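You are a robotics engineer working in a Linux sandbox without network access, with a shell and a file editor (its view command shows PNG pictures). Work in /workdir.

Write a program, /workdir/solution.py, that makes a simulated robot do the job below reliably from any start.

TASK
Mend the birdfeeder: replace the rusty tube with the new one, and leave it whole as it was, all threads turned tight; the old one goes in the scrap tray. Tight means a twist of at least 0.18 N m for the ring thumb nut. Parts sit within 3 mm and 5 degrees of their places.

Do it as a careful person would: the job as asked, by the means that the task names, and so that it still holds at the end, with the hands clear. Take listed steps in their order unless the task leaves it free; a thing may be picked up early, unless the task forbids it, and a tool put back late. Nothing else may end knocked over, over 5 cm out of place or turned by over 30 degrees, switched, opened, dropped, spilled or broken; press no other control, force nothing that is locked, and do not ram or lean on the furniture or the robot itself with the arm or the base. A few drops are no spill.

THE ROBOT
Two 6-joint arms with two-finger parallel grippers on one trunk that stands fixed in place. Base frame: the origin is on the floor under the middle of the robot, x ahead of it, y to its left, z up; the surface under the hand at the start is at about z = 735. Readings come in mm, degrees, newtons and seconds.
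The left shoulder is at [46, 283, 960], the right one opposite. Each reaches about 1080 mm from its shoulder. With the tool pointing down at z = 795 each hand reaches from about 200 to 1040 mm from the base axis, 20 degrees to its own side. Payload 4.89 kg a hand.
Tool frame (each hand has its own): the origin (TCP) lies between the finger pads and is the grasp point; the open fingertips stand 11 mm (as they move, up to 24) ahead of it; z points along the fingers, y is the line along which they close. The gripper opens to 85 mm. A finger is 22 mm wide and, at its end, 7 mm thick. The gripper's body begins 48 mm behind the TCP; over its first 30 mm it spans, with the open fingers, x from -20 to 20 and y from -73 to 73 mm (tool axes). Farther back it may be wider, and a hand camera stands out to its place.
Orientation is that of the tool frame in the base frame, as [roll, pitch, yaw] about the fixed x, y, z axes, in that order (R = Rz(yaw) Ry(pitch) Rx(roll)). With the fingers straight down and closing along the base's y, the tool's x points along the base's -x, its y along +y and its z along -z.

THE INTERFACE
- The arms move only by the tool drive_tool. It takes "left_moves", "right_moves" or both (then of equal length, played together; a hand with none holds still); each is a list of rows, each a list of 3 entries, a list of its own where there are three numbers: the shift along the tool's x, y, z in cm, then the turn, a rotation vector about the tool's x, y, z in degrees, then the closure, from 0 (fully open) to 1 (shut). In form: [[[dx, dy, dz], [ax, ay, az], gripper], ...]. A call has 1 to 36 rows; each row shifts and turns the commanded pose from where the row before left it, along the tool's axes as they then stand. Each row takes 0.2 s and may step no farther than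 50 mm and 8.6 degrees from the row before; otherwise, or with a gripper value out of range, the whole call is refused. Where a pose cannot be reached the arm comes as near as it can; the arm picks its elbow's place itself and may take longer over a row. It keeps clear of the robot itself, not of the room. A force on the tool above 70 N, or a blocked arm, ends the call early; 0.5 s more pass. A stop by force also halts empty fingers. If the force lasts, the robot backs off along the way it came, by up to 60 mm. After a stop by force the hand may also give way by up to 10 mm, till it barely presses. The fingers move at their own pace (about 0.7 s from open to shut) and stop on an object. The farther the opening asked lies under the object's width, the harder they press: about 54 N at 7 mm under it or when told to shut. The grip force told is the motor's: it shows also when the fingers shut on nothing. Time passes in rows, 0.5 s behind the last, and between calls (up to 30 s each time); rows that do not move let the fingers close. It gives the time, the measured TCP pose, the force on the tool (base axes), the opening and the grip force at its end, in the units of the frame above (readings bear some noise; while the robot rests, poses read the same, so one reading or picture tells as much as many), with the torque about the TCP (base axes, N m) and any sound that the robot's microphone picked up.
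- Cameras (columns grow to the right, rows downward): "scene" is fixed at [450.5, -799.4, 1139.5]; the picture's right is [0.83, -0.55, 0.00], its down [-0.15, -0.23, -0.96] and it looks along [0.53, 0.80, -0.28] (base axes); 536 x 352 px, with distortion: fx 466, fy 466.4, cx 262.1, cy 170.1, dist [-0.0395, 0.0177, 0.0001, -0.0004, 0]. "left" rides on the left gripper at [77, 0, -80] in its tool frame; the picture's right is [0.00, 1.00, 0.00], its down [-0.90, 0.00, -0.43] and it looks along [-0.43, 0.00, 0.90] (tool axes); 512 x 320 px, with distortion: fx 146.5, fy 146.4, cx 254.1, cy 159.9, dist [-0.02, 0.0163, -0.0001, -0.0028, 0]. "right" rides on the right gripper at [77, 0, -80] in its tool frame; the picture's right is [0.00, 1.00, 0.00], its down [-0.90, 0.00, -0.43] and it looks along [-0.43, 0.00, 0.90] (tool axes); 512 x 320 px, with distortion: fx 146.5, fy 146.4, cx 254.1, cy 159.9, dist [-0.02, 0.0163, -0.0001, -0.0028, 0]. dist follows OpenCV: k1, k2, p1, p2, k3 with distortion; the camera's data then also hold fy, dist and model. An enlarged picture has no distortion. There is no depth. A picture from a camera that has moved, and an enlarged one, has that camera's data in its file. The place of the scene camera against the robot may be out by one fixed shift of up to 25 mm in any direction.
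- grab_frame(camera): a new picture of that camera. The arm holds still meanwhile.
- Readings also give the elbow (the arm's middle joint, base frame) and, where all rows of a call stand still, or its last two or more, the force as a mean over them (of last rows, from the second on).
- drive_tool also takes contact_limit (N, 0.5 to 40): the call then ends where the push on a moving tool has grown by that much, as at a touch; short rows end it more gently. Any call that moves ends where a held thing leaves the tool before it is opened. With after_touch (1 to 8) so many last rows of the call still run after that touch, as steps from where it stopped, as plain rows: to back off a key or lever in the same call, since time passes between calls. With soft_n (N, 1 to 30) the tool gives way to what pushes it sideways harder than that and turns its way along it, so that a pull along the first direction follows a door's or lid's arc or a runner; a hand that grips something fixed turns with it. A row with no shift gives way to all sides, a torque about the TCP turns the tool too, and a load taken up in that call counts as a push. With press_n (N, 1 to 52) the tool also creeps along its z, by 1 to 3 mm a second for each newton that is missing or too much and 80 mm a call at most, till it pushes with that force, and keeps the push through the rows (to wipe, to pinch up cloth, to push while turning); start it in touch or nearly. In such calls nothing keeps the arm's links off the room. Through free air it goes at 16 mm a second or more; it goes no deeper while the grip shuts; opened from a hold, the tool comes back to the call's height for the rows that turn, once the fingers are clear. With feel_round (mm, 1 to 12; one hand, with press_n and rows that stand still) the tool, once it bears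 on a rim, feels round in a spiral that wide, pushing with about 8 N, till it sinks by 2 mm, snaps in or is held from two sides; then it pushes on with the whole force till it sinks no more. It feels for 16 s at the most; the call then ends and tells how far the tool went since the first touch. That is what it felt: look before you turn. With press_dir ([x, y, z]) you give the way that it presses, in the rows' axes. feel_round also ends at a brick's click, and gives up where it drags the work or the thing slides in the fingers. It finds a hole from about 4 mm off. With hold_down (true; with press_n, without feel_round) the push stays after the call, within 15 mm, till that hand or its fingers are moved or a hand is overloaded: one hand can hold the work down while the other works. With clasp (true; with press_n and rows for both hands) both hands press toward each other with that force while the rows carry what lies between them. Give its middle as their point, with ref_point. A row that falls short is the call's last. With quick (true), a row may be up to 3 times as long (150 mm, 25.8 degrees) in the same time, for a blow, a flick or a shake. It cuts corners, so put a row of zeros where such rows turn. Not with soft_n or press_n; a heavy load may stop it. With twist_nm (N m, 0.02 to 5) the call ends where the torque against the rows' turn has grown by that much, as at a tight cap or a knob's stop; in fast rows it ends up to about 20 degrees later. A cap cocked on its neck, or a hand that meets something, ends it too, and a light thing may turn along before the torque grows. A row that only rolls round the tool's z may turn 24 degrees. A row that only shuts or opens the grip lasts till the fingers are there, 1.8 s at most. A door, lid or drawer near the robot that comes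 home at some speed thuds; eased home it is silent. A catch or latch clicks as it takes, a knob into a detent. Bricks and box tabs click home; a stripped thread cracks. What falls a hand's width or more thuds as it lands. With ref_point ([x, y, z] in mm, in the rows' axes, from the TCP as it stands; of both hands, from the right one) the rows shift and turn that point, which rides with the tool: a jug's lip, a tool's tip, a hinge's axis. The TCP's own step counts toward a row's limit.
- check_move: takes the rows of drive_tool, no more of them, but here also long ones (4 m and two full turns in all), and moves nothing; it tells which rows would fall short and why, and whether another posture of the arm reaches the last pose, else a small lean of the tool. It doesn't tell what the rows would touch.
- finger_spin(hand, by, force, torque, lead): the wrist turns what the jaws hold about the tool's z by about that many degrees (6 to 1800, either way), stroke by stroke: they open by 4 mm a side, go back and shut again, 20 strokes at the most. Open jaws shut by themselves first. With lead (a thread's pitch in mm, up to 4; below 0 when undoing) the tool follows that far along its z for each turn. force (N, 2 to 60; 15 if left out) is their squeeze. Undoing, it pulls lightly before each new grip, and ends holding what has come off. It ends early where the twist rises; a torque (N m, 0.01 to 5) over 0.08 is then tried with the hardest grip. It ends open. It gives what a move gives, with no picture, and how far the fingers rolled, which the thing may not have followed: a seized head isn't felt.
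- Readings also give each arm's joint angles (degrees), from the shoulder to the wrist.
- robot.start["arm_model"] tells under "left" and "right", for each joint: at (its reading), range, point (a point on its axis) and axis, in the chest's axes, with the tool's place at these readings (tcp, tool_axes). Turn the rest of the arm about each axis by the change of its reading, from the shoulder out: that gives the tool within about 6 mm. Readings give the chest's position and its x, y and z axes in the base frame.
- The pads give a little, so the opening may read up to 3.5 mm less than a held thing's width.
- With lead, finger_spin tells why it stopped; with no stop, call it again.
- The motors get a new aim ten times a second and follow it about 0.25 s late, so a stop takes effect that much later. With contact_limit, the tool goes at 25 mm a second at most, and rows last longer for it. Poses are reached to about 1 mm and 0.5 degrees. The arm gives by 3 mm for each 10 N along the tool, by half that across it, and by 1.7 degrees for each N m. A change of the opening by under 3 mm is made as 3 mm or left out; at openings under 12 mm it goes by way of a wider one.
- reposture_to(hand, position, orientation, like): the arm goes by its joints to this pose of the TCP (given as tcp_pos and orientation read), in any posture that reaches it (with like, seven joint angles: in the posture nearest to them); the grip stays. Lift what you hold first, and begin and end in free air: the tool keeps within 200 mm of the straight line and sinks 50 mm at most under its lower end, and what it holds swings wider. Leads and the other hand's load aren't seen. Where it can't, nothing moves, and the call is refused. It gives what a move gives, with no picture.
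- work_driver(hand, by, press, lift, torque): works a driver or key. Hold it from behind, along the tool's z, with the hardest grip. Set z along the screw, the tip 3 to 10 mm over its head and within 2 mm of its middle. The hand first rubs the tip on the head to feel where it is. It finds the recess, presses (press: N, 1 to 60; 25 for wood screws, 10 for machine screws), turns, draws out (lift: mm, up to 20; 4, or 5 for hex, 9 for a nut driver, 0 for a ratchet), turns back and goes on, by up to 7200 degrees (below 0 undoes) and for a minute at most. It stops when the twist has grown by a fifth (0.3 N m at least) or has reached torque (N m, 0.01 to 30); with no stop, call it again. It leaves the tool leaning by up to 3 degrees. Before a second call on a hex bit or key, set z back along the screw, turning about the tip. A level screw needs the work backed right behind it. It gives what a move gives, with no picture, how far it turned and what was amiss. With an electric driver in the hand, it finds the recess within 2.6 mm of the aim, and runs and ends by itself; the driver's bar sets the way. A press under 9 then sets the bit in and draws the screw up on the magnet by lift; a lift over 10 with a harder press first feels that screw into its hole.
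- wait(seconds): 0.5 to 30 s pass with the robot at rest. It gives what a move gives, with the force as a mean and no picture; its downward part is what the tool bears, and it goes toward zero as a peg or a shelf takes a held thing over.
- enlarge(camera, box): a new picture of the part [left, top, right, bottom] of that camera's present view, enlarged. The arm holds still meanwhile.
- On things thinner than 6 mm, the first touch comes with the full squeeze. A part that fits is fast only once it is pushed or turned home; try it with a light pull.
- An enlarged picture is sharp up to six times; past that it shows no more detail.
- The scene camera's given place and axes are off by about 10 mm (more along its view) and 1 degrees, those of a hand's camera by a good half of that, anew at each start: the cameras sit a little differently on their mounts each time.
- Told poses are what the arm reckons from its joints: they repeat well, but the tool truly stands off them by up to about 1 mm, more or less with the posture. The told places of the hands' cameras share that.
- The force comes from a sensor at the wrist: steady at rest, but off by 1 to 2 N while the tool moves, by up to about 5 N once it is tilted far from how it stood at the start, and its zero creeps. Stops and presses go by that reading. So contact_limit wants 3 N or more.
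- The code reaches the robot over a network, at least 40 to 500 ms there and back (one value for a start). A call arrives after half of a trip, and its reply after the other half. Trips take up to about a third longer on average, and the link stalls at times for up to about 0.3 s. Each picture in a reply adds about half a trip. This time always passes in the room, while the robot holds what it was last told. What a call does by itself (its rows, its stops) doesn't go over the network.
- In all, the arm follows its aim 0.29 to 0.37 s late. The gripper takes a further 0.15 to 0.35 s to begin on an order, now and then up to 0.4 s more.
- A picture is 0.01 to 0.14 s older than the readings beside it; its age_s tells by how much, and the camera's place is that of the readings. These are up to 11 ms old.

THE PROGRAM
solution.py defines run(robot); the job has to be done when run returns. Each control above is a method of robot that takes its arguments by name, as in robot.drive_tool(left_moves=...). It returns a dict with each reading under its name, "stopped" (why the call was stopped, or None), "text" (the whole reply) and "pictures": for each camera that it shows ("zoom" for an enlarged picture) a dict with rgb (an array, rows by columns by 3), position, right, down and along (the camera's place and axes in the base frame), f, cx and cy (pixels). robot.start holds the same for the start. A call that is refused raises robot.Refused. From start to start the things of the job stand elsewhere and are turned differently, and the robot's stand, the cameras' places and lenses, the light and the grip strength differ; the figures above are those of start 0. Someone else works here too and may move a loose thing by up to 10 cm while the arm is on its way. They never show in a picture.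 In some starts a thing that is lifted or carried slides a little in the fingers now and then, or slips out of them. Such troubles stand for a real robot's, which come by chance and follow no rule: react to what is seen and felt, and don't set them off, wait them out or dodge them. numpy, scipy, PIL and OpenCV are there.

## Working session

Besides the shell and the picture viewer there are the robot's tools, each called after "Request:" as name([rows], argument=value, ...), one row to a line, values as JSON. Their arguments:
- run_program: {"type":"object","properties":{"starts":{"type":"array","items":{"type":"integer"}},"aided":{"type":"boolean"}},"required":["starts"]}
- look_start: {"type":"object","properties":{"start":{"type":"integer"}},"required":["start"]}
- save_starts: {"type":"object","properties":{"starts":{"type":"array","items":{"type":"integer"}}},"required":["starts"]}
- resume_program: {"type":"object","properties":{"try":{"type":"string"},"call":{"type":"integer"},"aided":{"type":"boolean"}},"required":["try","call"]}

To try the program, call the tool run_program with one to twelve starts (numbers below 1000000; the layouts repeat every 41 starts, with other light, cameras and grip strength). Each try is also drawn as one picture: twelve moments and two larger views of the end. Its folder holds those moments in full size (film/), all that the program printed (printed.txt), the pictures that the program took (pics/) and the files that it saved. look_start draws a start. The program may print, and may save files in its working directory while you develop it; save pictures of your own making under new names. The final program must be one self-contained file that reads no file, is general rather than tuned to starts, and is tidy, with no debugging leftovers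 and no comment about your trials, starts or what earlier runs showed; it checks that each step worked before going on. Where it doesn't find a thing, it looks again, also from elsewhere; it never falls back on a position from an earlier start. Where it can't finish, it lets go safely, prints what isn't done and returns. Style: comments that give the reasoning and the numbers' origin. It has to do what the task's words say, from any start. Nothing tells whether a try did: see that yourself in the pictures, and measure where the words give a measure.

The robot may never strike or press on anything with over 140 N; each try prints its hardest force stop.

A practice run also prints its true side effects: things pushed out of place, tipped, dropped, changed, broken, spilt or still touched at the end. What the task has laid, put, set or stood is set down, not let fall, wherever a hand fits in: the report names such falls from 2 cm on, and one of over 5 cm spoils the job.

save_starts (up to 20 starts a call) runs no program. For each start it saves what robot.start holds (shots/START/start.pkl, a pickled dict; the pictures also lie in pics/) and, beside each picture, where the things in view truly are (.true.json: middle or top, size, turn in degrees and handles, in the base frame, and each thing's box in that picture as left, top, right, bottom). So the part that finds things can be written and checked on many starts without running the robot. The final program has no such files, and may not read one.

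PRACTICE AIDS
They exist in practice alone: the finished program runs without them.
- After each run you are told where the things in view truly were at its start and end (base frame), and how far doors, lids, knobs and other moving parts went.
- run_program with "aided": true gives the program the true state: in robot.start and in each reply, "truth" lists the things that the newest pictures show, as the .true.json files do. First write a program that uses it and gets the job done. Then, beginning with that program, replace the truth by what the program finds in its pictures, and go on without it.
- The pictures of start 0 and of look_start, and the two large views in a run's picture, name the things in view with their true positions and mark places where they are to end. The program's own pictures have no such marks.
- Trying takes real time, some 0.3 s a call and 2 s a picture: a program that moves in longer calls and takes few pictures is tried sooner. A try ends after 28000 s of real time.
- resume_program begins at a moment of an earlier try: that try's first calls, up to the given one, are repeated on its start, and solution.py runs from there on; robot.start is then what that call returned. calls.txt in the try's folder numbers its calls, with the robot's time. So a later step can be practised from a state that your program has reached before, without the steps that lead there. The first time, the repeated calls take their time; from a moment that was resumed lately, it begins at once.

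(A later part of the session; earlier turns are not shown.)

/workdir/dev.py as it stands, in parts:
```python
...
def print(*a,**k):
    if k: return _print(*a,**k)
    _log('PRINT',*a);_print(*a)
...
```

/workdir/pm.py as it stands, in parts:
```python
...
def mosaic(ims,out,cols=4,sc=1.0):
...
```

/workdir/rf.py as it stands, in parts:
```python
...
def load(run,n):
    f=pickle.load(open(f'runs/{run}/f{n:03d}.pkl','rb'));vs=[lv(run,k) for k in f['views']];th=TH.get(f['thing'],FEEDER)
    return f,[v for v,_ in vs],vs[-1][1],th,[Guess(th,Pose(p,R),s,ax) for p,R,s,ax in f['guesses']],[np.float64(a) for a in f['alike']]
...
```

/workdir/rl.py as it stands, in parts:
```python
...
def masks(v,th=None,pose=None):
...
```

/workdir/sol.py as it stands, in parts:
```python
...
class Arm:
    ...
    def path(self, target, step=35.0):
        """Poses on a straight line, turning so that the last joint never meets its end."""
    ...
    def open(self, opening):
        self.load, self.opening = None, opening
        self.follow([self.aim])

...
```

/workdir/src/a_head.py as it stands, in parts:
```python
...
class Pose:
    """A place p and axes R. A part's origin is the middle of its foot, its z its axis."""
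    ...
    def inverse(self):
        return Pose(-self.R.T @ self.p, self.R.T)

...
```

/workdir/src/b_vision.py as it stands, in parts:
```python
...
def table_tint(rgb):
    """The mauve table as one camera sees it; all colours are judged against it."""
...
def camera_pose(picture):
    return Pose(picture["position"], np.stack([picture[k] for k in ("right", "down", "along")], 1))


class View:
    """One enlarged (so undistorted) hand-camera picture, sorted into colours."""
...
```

Request:
run_program(starts=[40,36,38,39,43,46,48,50,54,63,66,78])

```text
start 40: the program ran to its end; ended at 611 s after 400 calls; force stops 0; side effects: none; picture: runs/022_start40/film.png
truly, at the start (base frame, mm): new tube middle [900.0, 285.0, 771.0], turned -84.0 degrees; feeder roof middle [850.0, 100.0, 844.0], turned -90.0 degrees; spacer bead middle [850.0, 100.0, 866.0], turned -90.0 degrees; ring thumb nut middle [850.0, 100.0, 893.0], turned -90.0 degrees; rusty tube middle [850.0, 100.0, 782.0], turned -90.0 degrees; scrap top [875.0, -190.0, 739.0], turned -90.0 degrees
truly, at the end (base frame, mm): new tube middle [850.0, 100.0, 782.0], turned -94.0 degrees; feeder roof middle [850.0, 100.0, 844.0], turned -90.0 degrees; spacer bead middle [850.0, 100.0, 866.0], turned -91.0 degrees; ring thumb nut middle [850.0, 100.0, 893.0], turned -119.0 degrees; rusty tube middle [875.0, -190.0, 775.0], turned -110.0 degrees; scrap top [875.0, -190.0, 739.0], turned -90.0 degrees
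Done: the feeder is whole with its new tube, and the rusty one is in the tray.

start 36: the program ran to its end; ended at 619 s after 428 calls; force stops 0; side effects: none; picture: runs/022_start36/film.png
truly, at the start (base frame, mm): new tube middle [780.0, 103.0, 771.0], turned -155.0 degrees; brass collar middle [850.0, -50.0, 820.0], turned -90.0 degrees; feeder roof middle [850.0, -50.0, 844.0], turned -90.0 degrees; spacer bead middle [850.0, -50.0, 866.0], turned -90.0 degrees; ring thumb nut middle [850.0, -50.0, 893.0], turned -90.0 degrees; rusty tube middle [850.0, -50.0, 782.0], turned -90.0 degrees; scrap top [875.0, -340.0, 739.0], turned -90.0 degrees; scrap tray middle [875.0, -340.0, 752.0], turned -90.0 degrees; birdfeeder dish middle [850.0, -50.0, 809.0], turned -90.0 degrees
truly, at the end (base frame, mm): new tube middle [850.0, -50.0, 782.0], turned -165.0 degrees; feeder roof middle [850.0, -50.0, 844.0], turned -90.0 degrees; spacer bead middle [851.0, -50.0, 866.0], turned -71.0 degrees; ring thumb nut middle [850.0, -50.0, 893.0], turned -90.0 degrees; rusty tube middle [875.0, -341.0, 775.0], turned -109.0 degrees; scrap top [875.0, -340.0, 739.0], turned -90.0 degrees
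Trying again: the spacer bead is not where it was.
Done: the feeder is whole with its new tube, and the rusty one is in the tray.

start 38: the program ran to its end; ended at 607 s after 395 calls; force stops 0; side effects: none; picture: runs/022_start38/film.png
truly, at the start (base frame, mm): new tube middle [779.0, 175.0, 771.0], turned -88.0 degrees; brass collar middle [800.0, 0.0, 820.0], turned -90.0 degrees; feeder roof middle [800.0, 0.0, 844.0], turned -90.0 degrees; spacer bead middle [800.0, 0.0, 866.0], turned -90.0 degrees; ring thumb nut middle [800.0, 0.0, 893.0], turned -90.0 degrees; rusty tube middle [800.0, 0.0, 782.0], turned -90.0 degrees; scrap top [825.0, -290.0, 739.0], turned -90.0 degrees; scrap tray middle [825.0, -290.0, 752.0], turned -90.0 degrees
truly, at the end (base frame, mm): new tube middle [800.0, 0.0, 782.0], turned -98.0 degrees; brass collar middle [800.0, 0.0, 820.0], turned -110.0 degrees; feeder roof middle [800.0, 0.0, 844.0], turned -101.0 degrees; spacer bead middle [800.0, 0.0, 866.0], turned -101.0 degrees; ring thumb nut middle [800.0, 0.0, 893.0], turned -130.0 degrees; rusty tube middle [825.0, -290.0, 775.0], turned -109.0 degrees; scrap top [825.0, -290.0, 739.0], turned -90.0 degrees
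Done: the feeder is whole with its new tube, and the rusty one is in the tray.

start 39: the program ran to its end; ended at 589 s after 400 calls; force stops 0; side effects: none; picture: runs/022_start39/film.png
truly, at the start (base frame, mm): new tube middle [593.0, 315.0, 771.0], turned -65.0 degrees; feeder roof middle [700.0, 100.0, 844.0], turned -90.0 degrees; spacer bead middle [700.0, 100.0, 866.0], turned -90.0 degrees; ring thumb nut middle [700.0, 100.0, 893.0], turned -90.0 degrees; rusty tube middle [700.0, 100.0, 782.0], turned -90.0 degrees; scrap top [725.0, -190.0, 739.0], turned -90.0 degrees; birdfeeder dish middle [700.0, 100.0, 809.0], turned -90.0 degrees; scrap tray middle [725.0, -190.0, 752.0], turned -90.0 degrees
truly, at the end (base frame, mm): new tube middle [701.0, 100.0, 782.0], turned -84.0 degrees; feeder roof middle [700.0, 99.0, 844.0], turned -89.0 degrees; spacer bead middle [700.0, 99.0, 866.0], turned -75.0 degrees; ring thumb nut middle [700.0, 100.0, 893.0], turned -129.0 degrees; rusty tube middle [725.0, -189.0, 775.0], turned -110.0 degrees; scrap top [725.0, -190.0, 739.0], turned -90.0 degrees
Done: the feeder is whole with its new tube, and the rusty one is in the tray.

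start 43: the program ran to its end; ended at 649 s after 411 calls; force stops 0; side effects: none; picture: runs/022_start43/film.png
truly, at the start (base frame, mm): new tube middle [860.0, 270.0, 771.0], turned -18.0 degrees; feeder roof middle [850.0, 100.0, 844.0], turned -90.0 degrees; ring thumb nut middle [850.0, 100.0, 893.0], turned -90.0 degrees; rusty tube middle [850.0, 100.0, 782.0], turned -90.0 degrees; scrap top [875.0, -190.0, 739.0], turned -90.0 degrees
truly, at the end (base frame, mm): new tube middle [850.0, 99.0, 782.0], turned -28.0 degrees; feeder roof middle [851.0, 100.0, 844.0], turned -90.0 degrees; ring thumb nut middle [850.0, 100.0, 893.0], turned -119.0 degrees; rusty tube middle [874.0, -191.0, 775.0], turned -111.0 degrees; scrap top [875.0, -190.0, 739.0], turned -90.0 degrees
Done: the feeder is whole with its new tube, and the rusty one is in the tray.

start 46: the program ran to its end; ended at 689 s after 397 calls; force stops 0; side effects: none; picture: runs/022_start46/film.png
truly, at the start (base frame, mm): new tube middle [727.0, 285.0, 771.0], turned -156.0 degrees; feeder roof middle [800.0, 150.0, 844.0], turned -90.0 degrees; spacer bead middle [800.0, 150.0, 866.0], turned -90.0 degrees; ring thumb nut middle [800.0, 150.0, 893.0], turned -90.0 degrees; rusty tube middle [800.0, 150.0, 782.0], turned -90.0 degrees; scrap top [825.0, -140.0, 739.0], turned -90.0 degrees
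truly, at the end (base frame, mm): new tube middle [800.0, 150.0, 782.0], turned -166.0 degrees; feeder roof middle [799.0, 150.0, 844.0], turned -91.0 degrees; spacer bead middle [800.0, 150.0, 866.0], turned -92.0 degrees; ring thumb nut middle [800.0, 150.0, 893.0], turned -118.0 degrees; rusty tube middle [824.0, -141.0, 775.0], turned -100.0 degrees; scrap top [825.0, -140.0, 739.0], turned -90.0 degrees
Done: the feeder is whole with its new tube, and the rusty one is in the tray.

start 48: the program ran to its end; ended at 104 s after 54 calls; force stops 0; side effects: none; picture: runs/022_start48/film.png
truly, at the start (base frame, mm): new tube middle [833.0, 220.0, 771.0], turned 52.0 degrees; feeder roof middle [800.0, 50.0, 844.0], turned -90.0 degrees; spacer bead middle [800.0, 50.0, 866.0], turned -90.0 degrees; ring thumb nut middle [800.0, 50.0, 893.0], turned -90.0 degrees; rusty tube middle [800.0, 50.0, 782.0], turned -90.0 degrees; scrap top [825.0, -240.0, 739.0], turned -90.0 degrees
truly, at the end (base frame, mm): new tube middle [833.0, 220.0, 771.0], turned 52.0 degrees; feeder roof middle [800.0, 50.0, 844.0], turned -90.0 degrees; spacer bead middle [800.0, 50.0, 866.0], turned -90.0 degrees; ring thumb nut middle [800.0, 50.0, 893.0], turned -90.0 degrees; rusty tube middle [800.0, 50.0, 782.0], turned -90.0 degrees; scrap top [825.0, -240.0, 739.0], turned -90.0 degrees
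Stopped: the left camera does not show the feeder clearly. Not done: scrap the rusty tube, put on the new tube, put on the brass collar, put on the roof, put on the spacer bead, put on the ring thumb nut, tighten the nut.

start 50: the program ran to its end; ended at 744 s after 418 calls; force stops 0; side effects: none; picture: runs/022_start50/film.png
truly, at the start (base frame, mm): new tube middle [752.0, 138.0, 771.0], turned 116.0 degrees; feeder roof middle [800.0, -50.0, 844.0], turned -90.0 degrees; spacer bead middle [800.0, -50.0, 866.0], turned -90.0 degrees; ring thumb nut middle [800.0, -50.0, 893.0], turned -90.0 degrees; rusty tube middle [800.0, -50.0, 782.0], turned -90.0 degrees; scrap top [825.0, -340.0, 739.0], turned -90.0 degrees; scrap tray middle [825.0, -340.0, 752.0], turned -90.0 degrees
truly, at the end (base frame, mm): new tube middle [800.0, -50.0, 782.0], turned 100.0 degrees; feeder roof middle [800.0, -50.0, 844.0], turned -89.0 degrees; spacer bead middle [801.0, -50.0, 866.0], turned -95.0 degrees; ring thumb nut middle [800.0, -50.0, 893.0], turned -129.0 degrees; rusty tube middle [825.0, -340.0, 775.0], turned -110.0 degrees; scrap top [825.0, -340.0, 739.0], turned -90.0 degrees
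Done: the feeder is whole with its new tube, and the rusty one is in the tray.

start 54: the program ran to its end; ended at 876 s after 511 calls; force stops 0; side effects: none; picture: runs/022_start54/film.png
truly, at the start (base frame, mm): new tube middle [764.0, 407.0, 771.0], turned 67.0 degrees; feeder roof middle [750.0, 150.0, 844.0], turned -90.0 degrees; spacer bead middle [750.0, 150.0, 866.0], turned -90.0 degrees; ring thumb nut middle [750.0, 150.0, 893.0], turned -90.0 degrees; rusty tube middle [750.0, 150.0, 782.0], turned -90.0 degrees; scrap top [775.0, -140.0, 739.0], turned -90.0 degrees; scrap tray middle [775.0, -140.0, 752.0], turned -90.0 degrees; birdfeeder dish middle [750.0, 150.0, 809.0], turned -90.0 degrees
truly, at the end (base frame, mm): new tube middle [750.0, 150.0, 782.0], turned 37.0 degrees; feeder roof middle [750.0, 150.0, 844.0], turned -90.0 degrees; spacer bead middle [750.0, 150.0, 866.0], turned -90.0 degrees; ring thumb nut middle [750.0, 150.0, 893.0], turned 66.0 degrees; rusty tube middle [775.0, -141.0, 775.0], turned -115.0 degrees; scrap top [775.0, -140.0, 739.0], turned -90.0 degrees
Trying again: the rusty tube slipped from the fingers.
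Trying again: the ring thumb nut slipped from the fingers.
Trying again: the ring thumb nut slipped from the fingers.
Trying again: the ring thumb nut slipped from the fingers.
Done: the feeder is whole with its new tube, and the rusty one is in the tray.

start 63: the program ran to its end; ended at 2944 s after 1109 calls; force stops 0; side effects: none; picture: runs/022_start63/film.png
truly, at the start (base frame, mm): new tube middle [891.0, 341.0, 771.0], turned 67.0 degrees; feeder roof middle [850.0, 150.0, 844.0], turned -90.0 degrees; spacer bead middle [850.0, 150.0, 866.0], turned -90.0 degrees; ring thumb nut middle [850.0, 150.0, 893.0], turned -90.0 degrees; rusty tube middle [850.0, 150.0, 782.0], turned -90.0 degrees; scrap top [875.0, -140.0, 739.0], turned -90.0 degrees
truly, at the end (base frame, mm): new tube middle [849.0, 149.0, 782.0], turned 60.0 degrees; feeder roof middle [849.0, 148.0, 844.0], turned -96.0 degrees; spacer bead middle [849.0, 149.0, 866.0], turned -82.0 degrees; ring thumb nut middle [849.0, 149.0, 893.0], turned -120.0 degrees; rusty tube middle [874.0, -140.0, 775.0], turned -100.0 degrees; scrap top [875.0, -140.0, 739.0], turned -90.0 degrees
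Trying again: the left arm fell short of its aim.
Trying again: the left arm fell short of its aim.
Trying again: the left arm fell short of its aim.
Trying again: the left arm fell short of its aim.
Trying again: the left arm fell short of its aim.
Trying again: the roof slipped from the fingers.
Trying again: the roof slipped from the fingers.
Trying again: the roof slipped from the fingers.
Done: the feeder is whole with its new tube, and the rusty one is in the tray.

start 66: the program ran to its end; ended at 1020 s after 516 calls; force stops 0; side effects: none; picture: runs/022_start66/film.png
truly, at the start (base frame, mm): new tube middle [609.0, 81.0, 771.0], turned 7.0 degrees; feeder roof middle [800.0, 0.0, 844.0], turned -90.0 degrees; spacer bead middle [800.0, 0.0, 866.0], turned -90.0 degrees; ring thumb nut middle [800.0, 0.0, 893.0], turned -90.0 degrees; rusty tube middle [800.0, 0.0, 782.0], turned -90.0 degrees; scrap top [825.0, -290.0, 739.0], turned -90.0 degrees; scrap tray middle [825.0, -290.0, 752.0], turned -90.0 degrees
truly, at the end (base frame, mm): new tube middle [799.0, 0.0, 782.0], turned 4.0 degrees; feeder roof middle [800.0, -1.0, 844.0], turned -101.0 degrees; ring thumb nut middle [800.0, 0.0, 893.0], turned -131.0 degrees; rusty tube middle [824.0, -290.0, 775.0], turned -110.0 degrees; scrap top [825.0, -290.0, 739.0], turned -90.0 degrees
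Trying again: the left arm fell short of its aim.
Done: the feeder is whole with its new tube, and the rusty one is in the tray.

start 78: the program ran to its end; ended at 898 s after 448 calls; force stops 0; side effects: none; picture: runs/022_start78/film.png
truly, at the start (base frame, mm): new tube middle [678.0, -57.0, 771.0], turned 76.0 degrees; feeder roof middle [850.0, -50.0, 844.0], turned -90.0 degrees; spacer bead middle [850.0, -50.0, 866.0], turned -90.0 degrees; ring thumb nut middle [850.0, -50.0, 893.0], turned -90.0 degrees; rusty tube middle [850.0, -50.0, 782.0], turned -90.0 degrees; scrap top [875.0, -340.0, 739.0], turned -90.0 degrees
truly, at the end (base frame, mm): new tube middle [851.0, -49.0, 782.0], turned 75.0 degrees; feeder roof middle [851.0, -49.0, 844.0], turned -91.0 degrees; spacer bead middle [851.0, -50.0, 866.0], turned -121.0 degrees; ring thumb nut middle [851.0, -49.0, 893.0], turned -90.0 degrees; rusty tube middle [875.0, -339.0, 775.0], turned -110.0 degrees; scrap top [875.0, -340.0, 739.0], turned -90.0 degrees
Done: the feeder is whole with its new tube, and the rusty one is in the tray.
```

```bash
cd /workdir; ls runs/022_start48 runs/022_start48/pics | head -80; cat runs/022_start48/calls.txt | cut -c1-220; cat pm.py
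```

```text
runs/022_start48:
calls.txt
film
film.png
pics
printed.txt
solution.py

runs/022_start48/pics:
000_left.json
000_left.png
000_right.json
000_right.png
000_scene.json
000_scene.png
002_zoom.json
002_zoom.png
004_zoom.json
004_zoom.png
007_zoom.json
007_zoom.png
009_zoom.json
009_zoom.png
013_zoom.json
013_zoom.png
016_zoom.json
016_zoom.png
018_zoom.json
018_zoom.png
021_zoom.json
021_zoom.png
023_zoom.json
023_zoom.png
027_zoom.json
027_zoom.png
030_zoom.json
030_zoom.png
032_zoom.json
032_zoom.png
036_zoom.json
036_zoom.png
039_zoom.json
039_zoom.png
041_zoom.json
041_zoom.png
045_zoom.json
045_zoom.png
048_zoom.json
048_zoom.png
050_zoom.json
050_zoom.png
053_zoom.json
053_zoom.png
055_zoom.json
055_zoom.png
058_zoom.json
058_zoom.png
062_zoom.json
062_zoom.png
065_zoom.json
065_zoom.png
067_zoom.json
067_zoom.png
1 1.3 s drive_tool
2 1.5 s enlarge
3 3.6 s drive_tool
4 3.7 s enlarge
5 5.6 s drive_tool
6 5.8 s enlarge
7 8.3 s drive_tool
8 8.4 s enlarge
9 11.6 s drive_tool
10 14.6 s drive_tool
11 14.7 s enlarge
12 17.3 s drive_tool
13 17.5 s enlarge
14 20.0 s drive_tool
15 20.1 s enlarge
16 23.6 s drive_tool
17 23.8 s enlarge
18 26.7 s drive_tool
19 26.8 s enlarge
20 35.0 s drive_tool
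21 37.2 s drive_tool
22 37.3 s enlarge
23 40.2 s drive_tool
24 40.4 s enlarge
25 43.9 s drive_tool
26 44.1 s enlarge
27 47.8 s drive_tool
28 50.8 s drive_tool
29 50.9 s enlarge
30 54.4 s drive_tool
31 54.6 s enlarge
32 57.5 s drive_tool
33 57.6 s enlarge
34 65.8 s drive_tool
35 67.9 s drive_tool
36 68.1 s enlarge
37 71.0 s drive_tool
38 71.2 s enlarge
39 74.7 s drive_tool
40 74.8 s enlarge
41 76.5 s drive_tool
42 76.6 s enlarge
43 80.2 s drive_tool
44 80.3 s enlarge
45 83.2 s drive_tool
46 83.4 s enlarge
47 91.5 s drive_tool
48 93.7 s drive_tool
49 93.8 s enlarge
50 96.8 s drive_tool
51 96.9 s enlarge
52 100.4 s drive_tool
53 100.6 s enlarge
54 104.0 s drive_tool
import sys,pickle,cv2,numpy as np,glob,re
def mosaic(ims,out,cols=4,sc=1.0):
    ims=[(n,cv2.resize(np.ascontiguousarray(i),None,fx=sc,fy=sc,interpolation=cv2.INTER_AREA if sc<1 else cv2.INTER_CUBIC)) for n,i in ims]
    H=max(i.shape[0] for n,i in ims);W=max(i.shape[1] for n,i in ims)
    rows=(len(ims)+cols-1)//cols
    M=np.zeros((rows*H,cols*W,3),np.uint8)
    for k,(n,i) in enumerate(ims):
        i=i.copy();cv2.putText(i,n,(3,13),0,0.45,(255,255,0),1)
        M[k//cols*H:k//cols*H+i.shape[0],k%cols*W:k%cols*W+i.shape[1]]=i
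    cv2.imwrite(out,M[...,::-1])
if __name__=='__main__':
    out,cols,sc=sys.argv[1],int(sys.argv[2]),float(sys.argv[3])
    ims=[]
    for f in sys.argv[4:]:
        d=pickle.load(open(f,'rb'));ims.append((f.split('start')[-1][:-4],d['pic']['rgb'][::-1,::-1]))
    mosaic(ims,out,cols,sc)
```

View /workdir/runs/022_start48/film.png

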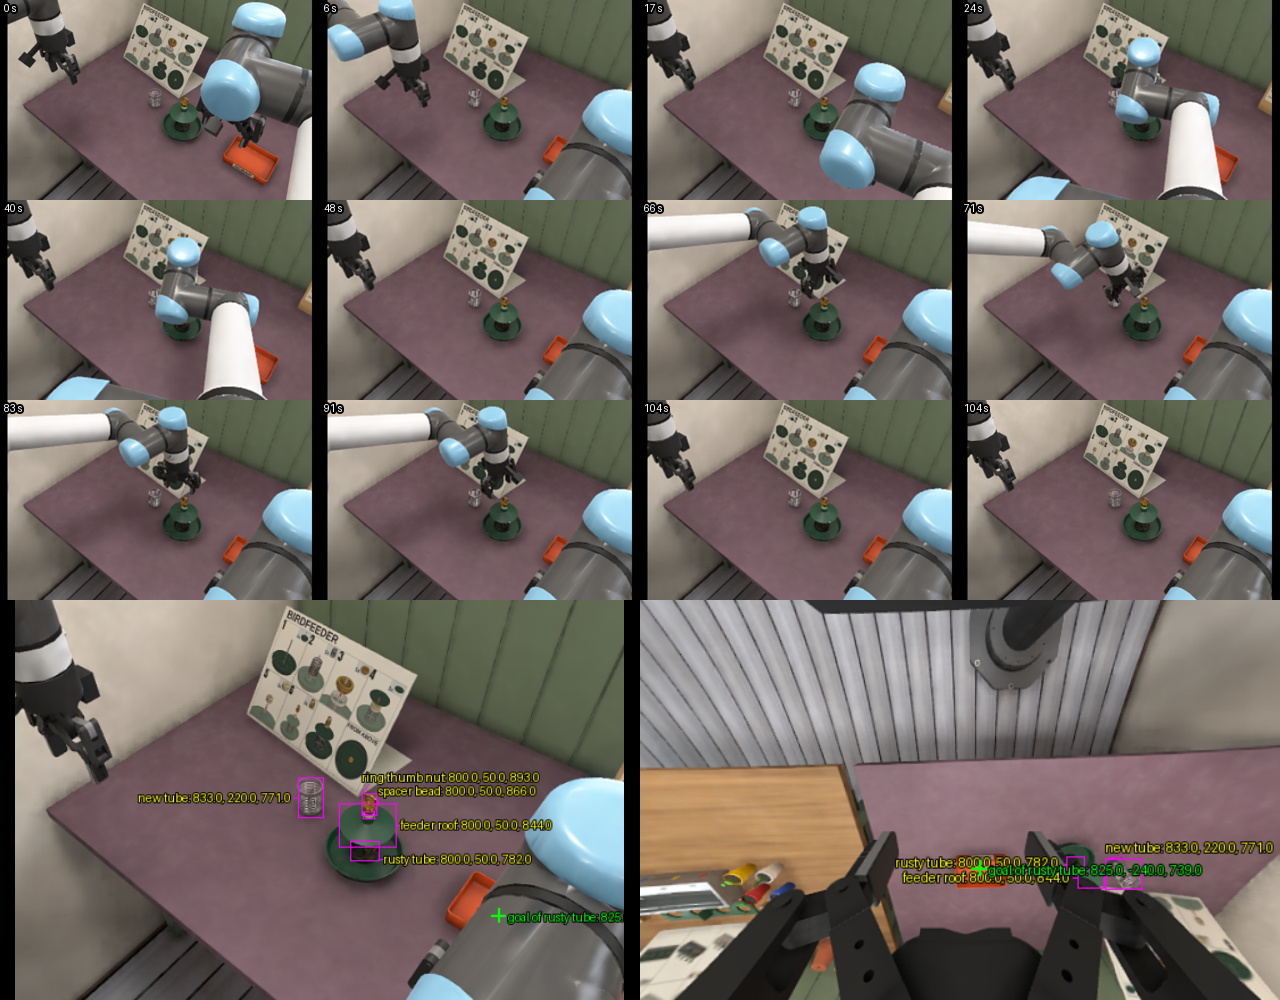

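```bash
cd /workdir && cat runs/022_start48/pics/036_zoom.json; cat > up.py <<'E'
# helpers for unaided runs: load pics/*.png + json
import json,glob,sys
from rl import *
def pic(run,name):
    d=json.load(open(f'runs/{run}/pics/{name}.json'));d['rgb']=cv2.imread(f'runs/{run}/pics/{name}.png')[...,::-1].copy();return d
def zooms(run): return [f.split('/')[-1][:-5] for f in sorted(glob.glob(f'runs/{run}/pics/*_zoom.json'),key=lambda f:int(f.split('/')[-1].split('_')[0]))]
def tool_of(run,p,side):
    s=pic(run,'000_'+side)
    return camera_pose(p)@Pose([77,0,-80],np.array([[0,1,0],[-.9,0,-.436],[-.436,0,.9]]).T).inverse()
E
python - <<'E'
from up import *
run='022_start48';Z_=zooms(run);ims=[]
tl,tr=table_tint(pic(run,Z_[0])['rgb']),table_tint(pic(run,Z_[1])['rgb']);print(tl,tr)
for n,t,s in [(Z_[0],tl,'left'),(Z_[1],tr,'right'),(Z_[7],tr,'right'),(Z_[12],tl,'left'),(Z_[13],tl,'left'),(Z_[14],tl,'left')]:
    p=pic(run,n);v=View(p,t,np.zeros(6),tool_of(run,p,s),85)
    ims+=[(n,p['rgb'][::-1,::-1]),(s,masks(v))]
mosaic(ims,'v/a.png',4,0.75)
E
```

```text
{"position": [557.1, 126.0, 995.7], "right": [0.2961, 0.9552, 0.0031], "down": [0.424, -0.1344, 0.8956], "along": [0.8558, -0.264, -0.4448], "f": 400.5, "cx": 253.2, "cy": 245.2, "age_s": 0.025}[0.2915208041667938, -0.048790160566568375, 115.0] [0.2447570562362671, 0.06559725850820541, 124.66666412353516]
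```

View /workdir/v/a.png

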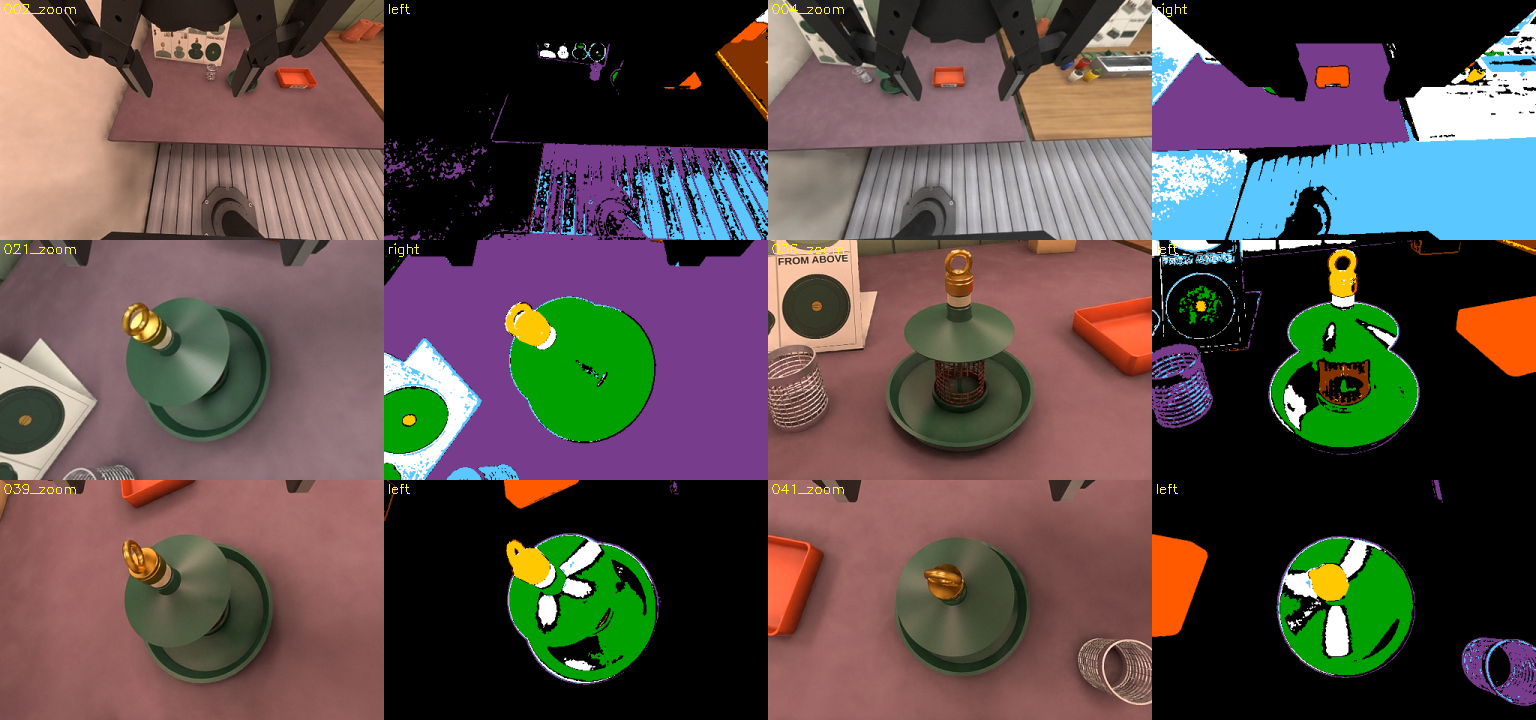

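```bash
cd /workdir && python - <<'E'
from up import *
import os
ims=[]
for run in sorted(os.path.basename(r) for r in glob.glob('runs/022_*')):
    Z_=zooms(run);t=[table_tint(pic(run,n)['rgb']) for n in Z_[:2]];print(run,len(Z_),np.round(t,2).tolist())
    if run[-2:] in('63','66','78'):
        for n,tt,s in zip(Z_[:2],t,('left','right')):
            p=pic(run,n);v=View(p,tt,np.zeros(6),tool_of(run,p,s),85)
            ims+=[(run+n,p['rgb'][::-1,::-1]),(s,masks(v))]
mosaic(ims,'v/a.png',4,0.75)
E
```

```text
022_start36 111 [[0.25, -0.01, 95.33], [0.27, -0.02, 93.33]]
022_start38 102 [[0.25, 0.04, 98.67], [0.29, 0.0, 106.33]]
022_start39 106 [[0.25, 0.07, 106.0], [0.31, -0.01, 98.0]]
022_start40 102 [[0.17, 0.1, 99.67], [0.21, 0.1, 113.67]]
022_start43 106 [[0.24, 0.0, 96.67], [0.25, 0.01, 119.67]]
022_start46 102 [[0.19, 0.11, 104.0], [0.23, 0.09, 115.0]]
022_start48 24 [[0.29, -0.05, 115.0], [0.24, 0.07, 124.67]]
022_start50 109 [[0.19, 0.11, 99.0], [0.22, 0.13, 104.33]]
022_start54 136 [[0.24, 0.07, 109.33], [0.23, 0.09, 112.0]]
022_start63 439 [[0.24, 0.03, 120.67], [0.27, 0.02, 115.33]]
022_start66 156 [[0.21, 0.06, 118.0], [0.23, 0.06, 122.0]]
022_start78 123 [[0.19, 0.1, 105.67], [0.2, 0.09, 118.0]]
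```

View /workdir/v/a.png

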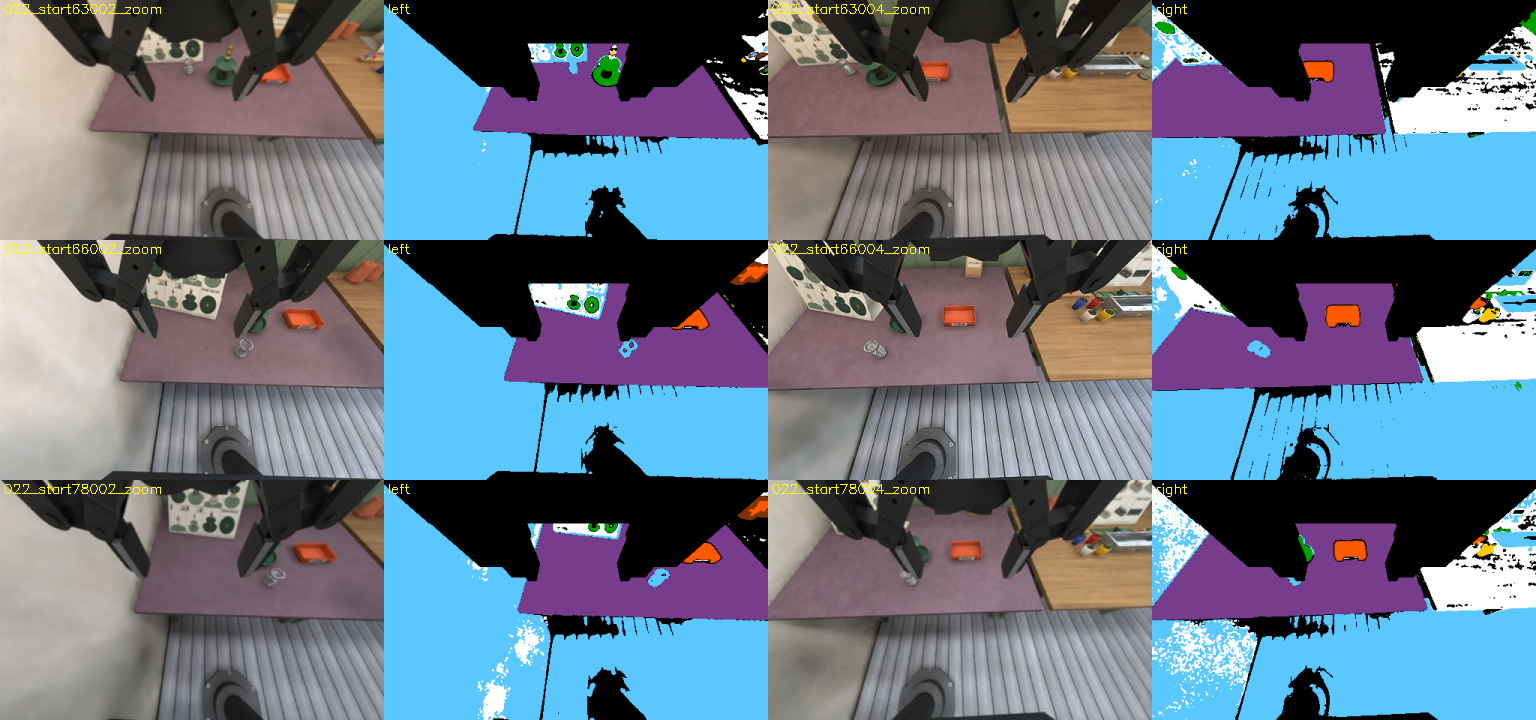

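View /workdir/runs/022_start63/film.png

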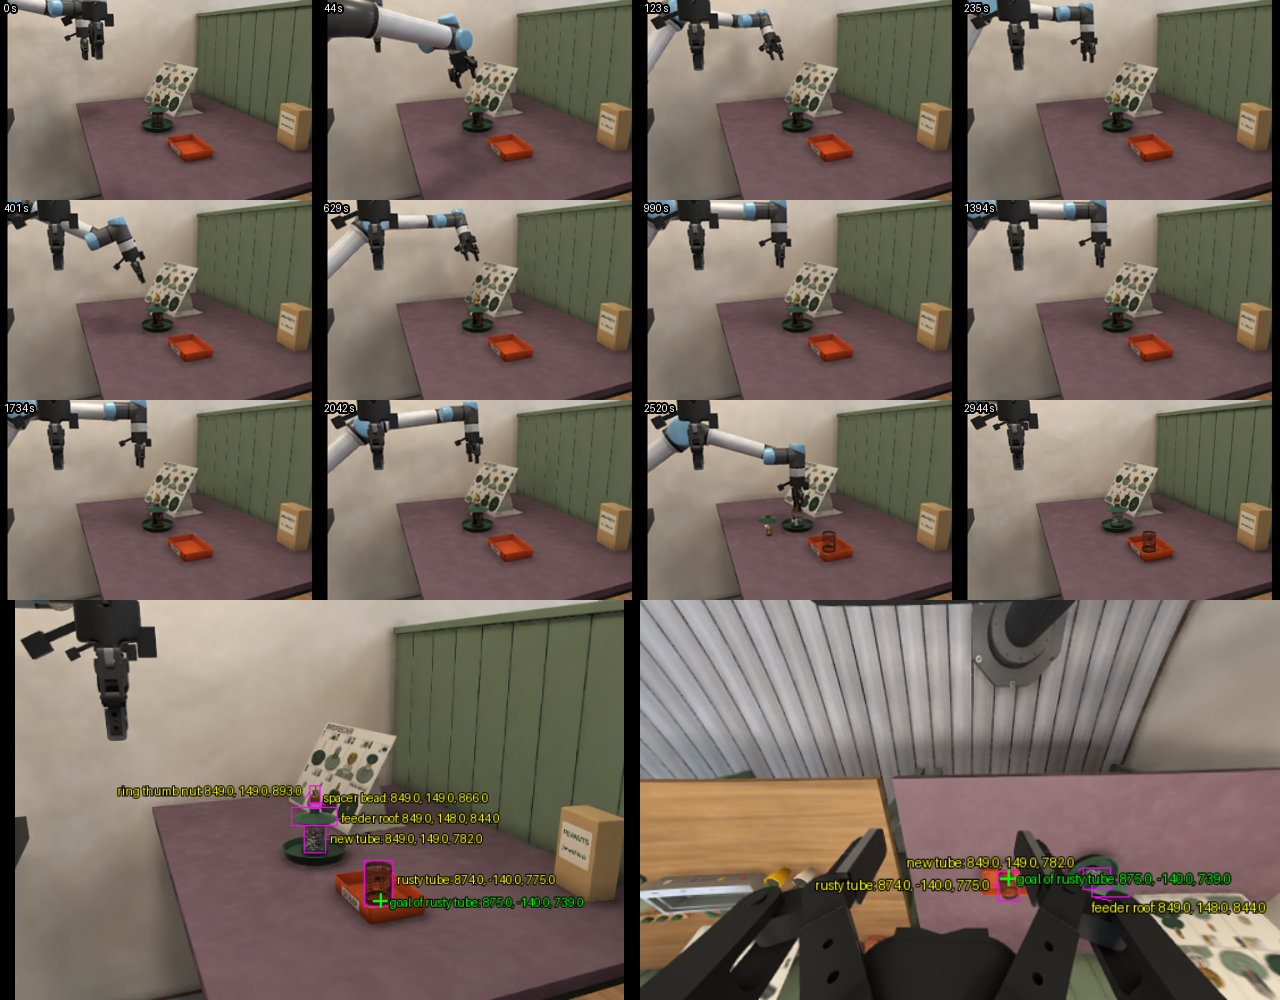

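```bash
cd /workdir && python - <<'E'
from up import *
run='022_start63';Z_=zooms(run)
ims=[]
for n in Z_[18:42]:
    p=pic(run,n);ims.append((n+str(np.round(p['position'])),p['rgb'][::-1,::-1][:,66:446]))
mosaic(ims,'v/a.png',6,0.68)
E
grep -v "drive_tool$\|enlarge$" runs/022_start63/calls.txt | head
```

```text
(no output)
```

View /workdir/v/a.png

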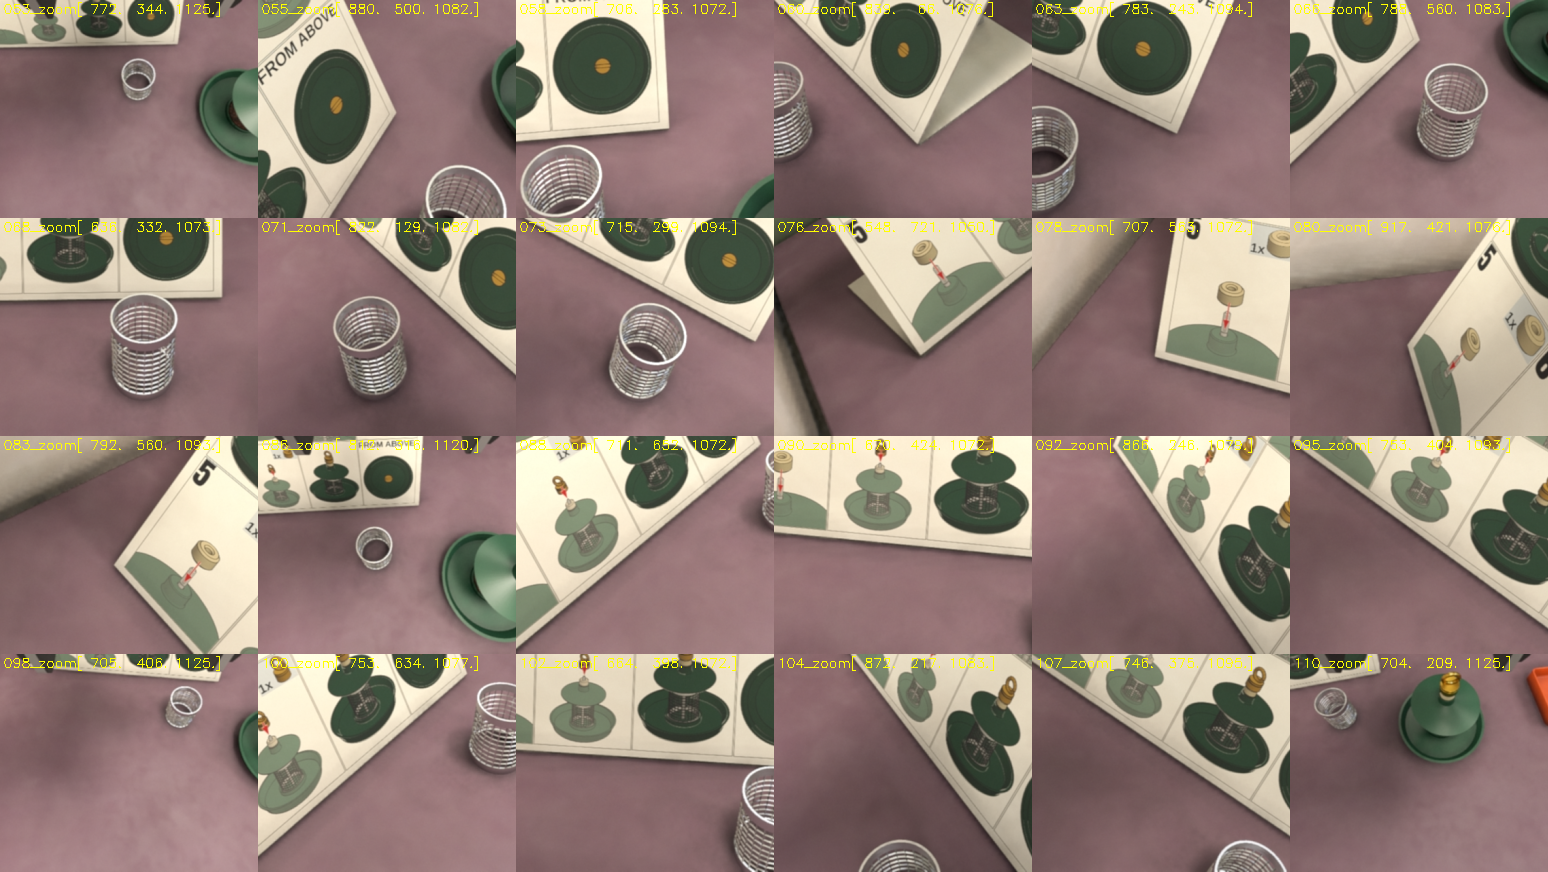

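Request:
save_starts(starts=[48,63,66,78,100,101,102,103,104,105,106,107,108,109,110,111,112,113,114,115])

```text
shots/48: start.pkl, pics/000_scene.true.json, pics/000_right.true.json, pics/000_left.true.json
shots/63: start.pkl, pics/000_scene.true.json, pics/000_right.true.json, pics/000_left.true.json
shots/66: start.pkl, pics/000_scene.true.json, pics/000_right.true.json, pics/000_left.true.json
shots/78: start.pkl, pics/000_scene.true.json, pics/000_right.true.json, pics/000_left.true.json
shots/100: start.pkl, pics/000_scene.true.json, pics/000_right.true.json, pics/000_left.true.json
shots/101: start.pkl, pics/000_scene.true.json, pics/000_right.true.json, pics/000_left.true.json
shots/102: start.pkl, pics/000_scene.true.json, pics/000_right.true.json, pics/000_left.true.json
shots/103: start.pkl, pics/000_scene.true.json, pics/000_right.true.json, pics/000_left.true.json
shots/104: start.pkl, pics/000_scene.true.json, pics/000_right.true.json, pics/000_left.true.json
shots/105: start.pkl, pics/000_scene.true.json, pics/000_right.true.json, pics/000_left.true.json
shots/106: start.pkl, pics/000_scene.true.json, pics/000_right.true.json, pics/000_left.true.json
shots/107: start.pkl, pics/000_scene.true.json, pics/000_right.true.json, pics/000_left.true.json
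shots/108: start.pkl, pics/000_scene.true.json, pics/000_right.true.json, pics/000_left.true.json
shots/109: start.pkl, pics/000_scene.true.json, pics/000_right.true.json, pics/000_left.true.json
shots/110: start.pkl, pics/000_scene.true.json, pics/000_right.true.json, pics/000_left.true.json
shots/111: start.pkl, pics/000_scene.true.json, pics/000_right.true.json, pics/000_left.true.json
shots/112: start.pkl, pics/000_scene.true.json, pics/000_right.true.json, pics/000_left.true.json
shots/113: start.pkl, pics/000_scene.true.json, pics/000_right.true.json, pics/000_left.true.json
shots/114: start.pkl, pics/000_scene.true.json, pics/000_right.true.json, pics/000_left.true.json
shots/115: start.pkl, pics/000_scene.true.json, pics/000_right.true.json, pics/000_left.true.json
```

```bash
cd /workdir; ls shots | wc -l; ls shots/100 shots/100/*
```

```text
60
shots/100/start.pkl

shots/100:
pics
start.pkl

shots/100/pics:
000_left.json
000_left.png
000_left.true.json
000_right.json
000_right.png
000_right.true.json
000_scene.json
000_scene.png
000_scene.true.json
```

Request:
save_starts(starts=[116,117,118,119,120,121,122,123,124,125,126,127,128,129,130,131,132,133,134,135])

```text
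shots/116: start.pkl, pics/000_scene.true.json, pics/000_right.true.json, pics/000_left.true.json
shots/117: start.pkl, pics/000_scene.true.json, pics/000_right.true.json, pics/000_left.true.json
shots/118: start.pkl, pics/000_scene.true.json, pics/000_right.true.json, pics/000_left.true.json
shots/119: start.pkl, pics/000_scene.true.json, pics/000_right.true.json, pics/000_left.true.json
shots/120: start.pkl, pics/000_scene.true.json, pics/000_right.true.json, pics/000_left.true.json
shots/121: start.pkl, pics/000_scene.true.json, pics/000_right.true.json, pics/000_left.true.json
shots/122: start.pkl, pics/000_scene.true.json, pics/000_right.true.json, pics/000_left.true.json
shots/123: start.pkl, pics/000_scene.true.json, pics/000_right.true.json, pics/000_left.true.json
shots/124: start.pkl, pics/000_scene.true.json, pics/000_right.true.json, pics/000_left.true.json
shots/125: start.pkl, pics/000_scene.true.json, pics/000_right.true.json, pics/000_left.true.json
shots/126: start.pkl, pics/000_scene.true.json, pics/000_right.true.json, pics/000_left.true.json
shots/127: start.pkl, pics/000_scene.true.json, pics/000_right.true.json, pics/000_left.true.json
shots/128: start.pkl, pics/000_scene.true.json, pics/000_right.true.json, pics/000_left.true.json
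shots/129: start.pkl, pics/000_scene.true.json, pics/000_right.true.json, pics/000_left.true.json
shots/130: start.pkl, pics/000_scene.true.json, pics/000_right.true.json, pics/000_left.true.json
shots/131: start.pkl, pics/000_scene.true.json, pics/000_right.true.json, pics/000_left.true.json
shots/132: start.pkl, pics/000_scene.true.json, pics/000_right.true.json, pics/000_left.true.json
shots/133: start.pkl, pics/000_scene.true.json, pics/000_right.true.json, pics/000_left.true.json
shots/134: start.pkl, pics/000_scene.true.json, pics/000_right.true.json, pics/000_left.true.json
shots/135: start.pkl, pics/000_scene.true.json, pics/000_right.true.json, pics/000_left.true.json
```

Request:
save_starts(starts=[136,137,138,139,140,141,142,143,144,145,146,147,148,149,150,151,152,153,154,155])

```text
shots/136: start.pkl, pics/000_scene.true.json, pics/000_right.true.json, pics/000_left.true.json
shots/137: start.pkl, pics/000_scene.true.json, pics/000_right.true.json, pics/000_left.true.json
shots/138: start.pkl, pics/000_scene.true.json, pics/000_right.true.json, pics/000_left.true.json
shots/139: start.pkl, pics/000_scene.true.json, pics/000_right.true.json, pics/000_left.true.json
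shots/140: start.pkl, pics/000_scene.true.json, pics/000_right.true.json, pics/000_left.true.json
shots/141: start.pkl, pics/000_scene.true.json, pics/000_right.true.json, pics/000_left.true.json
shots/142: start.pkl, pics/000_scene.true.json, pics/000_right.true.json, pics/000_left.true.json
shots/143: start.pkl, pics/000_scene.true.json, pics/000_right.true.json, pics/000_left.true.json
shots/144: start.pkl, pics/000_scene.true.json, pics/000_right.true.json, pics/000_left.true.json
shots/145: start.pkl, pics/000_scene.true.json, pics/000_right.true.json, pics/000_left.true.json
shots/146: start.pkl, pics/000_scene.true.json, pics/000_right.true.json, pics/000_left.true.json
shots/147: start.pkl, pics/000_scene.true.json, pics/000_right.true.json, pics/000_left.true.json
shots/148: start.pkl, pics/000_scene.true.json, pics/000_right.true.json, pics/000_left.true.json
shots/149: start.pkl, pics/000_scene.true.json, pics/000_right.true.json, pics/000_left.true.json
shots/150: start.pkl, pics/000_scene.true.json, pics/000_right.true.json, pics/000_left.true.json
shots/151: start.pkl, pics/000_scene.true.json, pics/000_right.true.json, pics/000_left.true.json
shots/152: start.pkl, pics/000_scene.true.json, pics/000_right.true.json, pics/000_left.true.json
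shots/153: start.pkl, pics/000_scene.true.json, pics/000_right.true.json, pics/000_left.true.json
shots/154: start.pkl, pics/000_scene.true.json, pics/000_right.true.json, pics/000_left.true.json
shots/155: start.pkl, pics/000_scene.true.json, pics/000_right.true.json, pics/000_left.true.json
```

Request:
save_starts(starts=[156,157,158,159,160,161,162,163,164,165,166,167,168,169,170,171,172,173,174,175])

```text
shots/156: start.pkl, pics/000_scene.true.json, pics/000_right.true.json, pics/000_left.true.json
shots/157: start.pkl, pics/000_scene.true.json, pics/000_right.true.json, pics/000_left.true.json
shots/158: start.pkl, pics/000_scene.true.json, pics/000_right.true.json, pics/000_left.true.json
shots/159: start.pkl, pics/000_scene.true.json, pics/000_right.true.json, pics/000_left.true.json
shots/160: start.pkl, pics/000_scene.true.json, pics/000_right.true.json, pics/000_left.true.json
shots/161: start.pkl, pics/000_scene.true.json, pics/000_right.true.json, pics/000_left.true.json
shots/162: start.pkl, pics/000_scene.true.json, pics/000_right.true.json, pics/000_left.true.json
shots/163: start.pkl, pics/000_scene.true.json, pics/000_right.true.json, pics/000_left.true.json
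shots/164: start.pkl, pics/000_scene.true.json, pics/000_right.true.json, pics/000_left.true.json
shots/165: start.pkl, pics/000_scene.true.json, pics/000_right.true.json, pics/000_left.true.json
shots/166: start.pkl, pics/000_scene.true.json, pics/000_right.true.json, pics/000_left.true.json
shots/167: start.pkl, pics/000_scene.true.json, pics/000_right.true.json, pics/000_left.true.json
shots/168: start.pkl, pics/000_scene.true.json, pics/000_right.true.json, pics/000_left.true.json
shots/169: start.pkl, pics/000_scene.true.json, pics/000_right.true.json, pics/000_left.true.json
shots/170: start.pkl, pics/000_scene.true.json, pics/000_right.true.json, pics/000_left.true.json
shots/171: start.pkl, pics/000_scene.true.json, pics/000_right.true.json, pics/000_left.true.json
shots/172: start.pkl, pics/000_scene.true.json, pics/000_right.true.json, pics/000_left.true.json
shots/173: start.pkl, pics/000_scene.true.json, pics/000_right.true.json, pics/000_left.true.json
shots/174: start.pkl, pics/000_scene.true.json, pics/000_right.true.json, pics/000_left.true.json
shots/175: start.pkl, pics/000_scene.true.json, pics/000_right.true.json, pics/000_left.true.json
```

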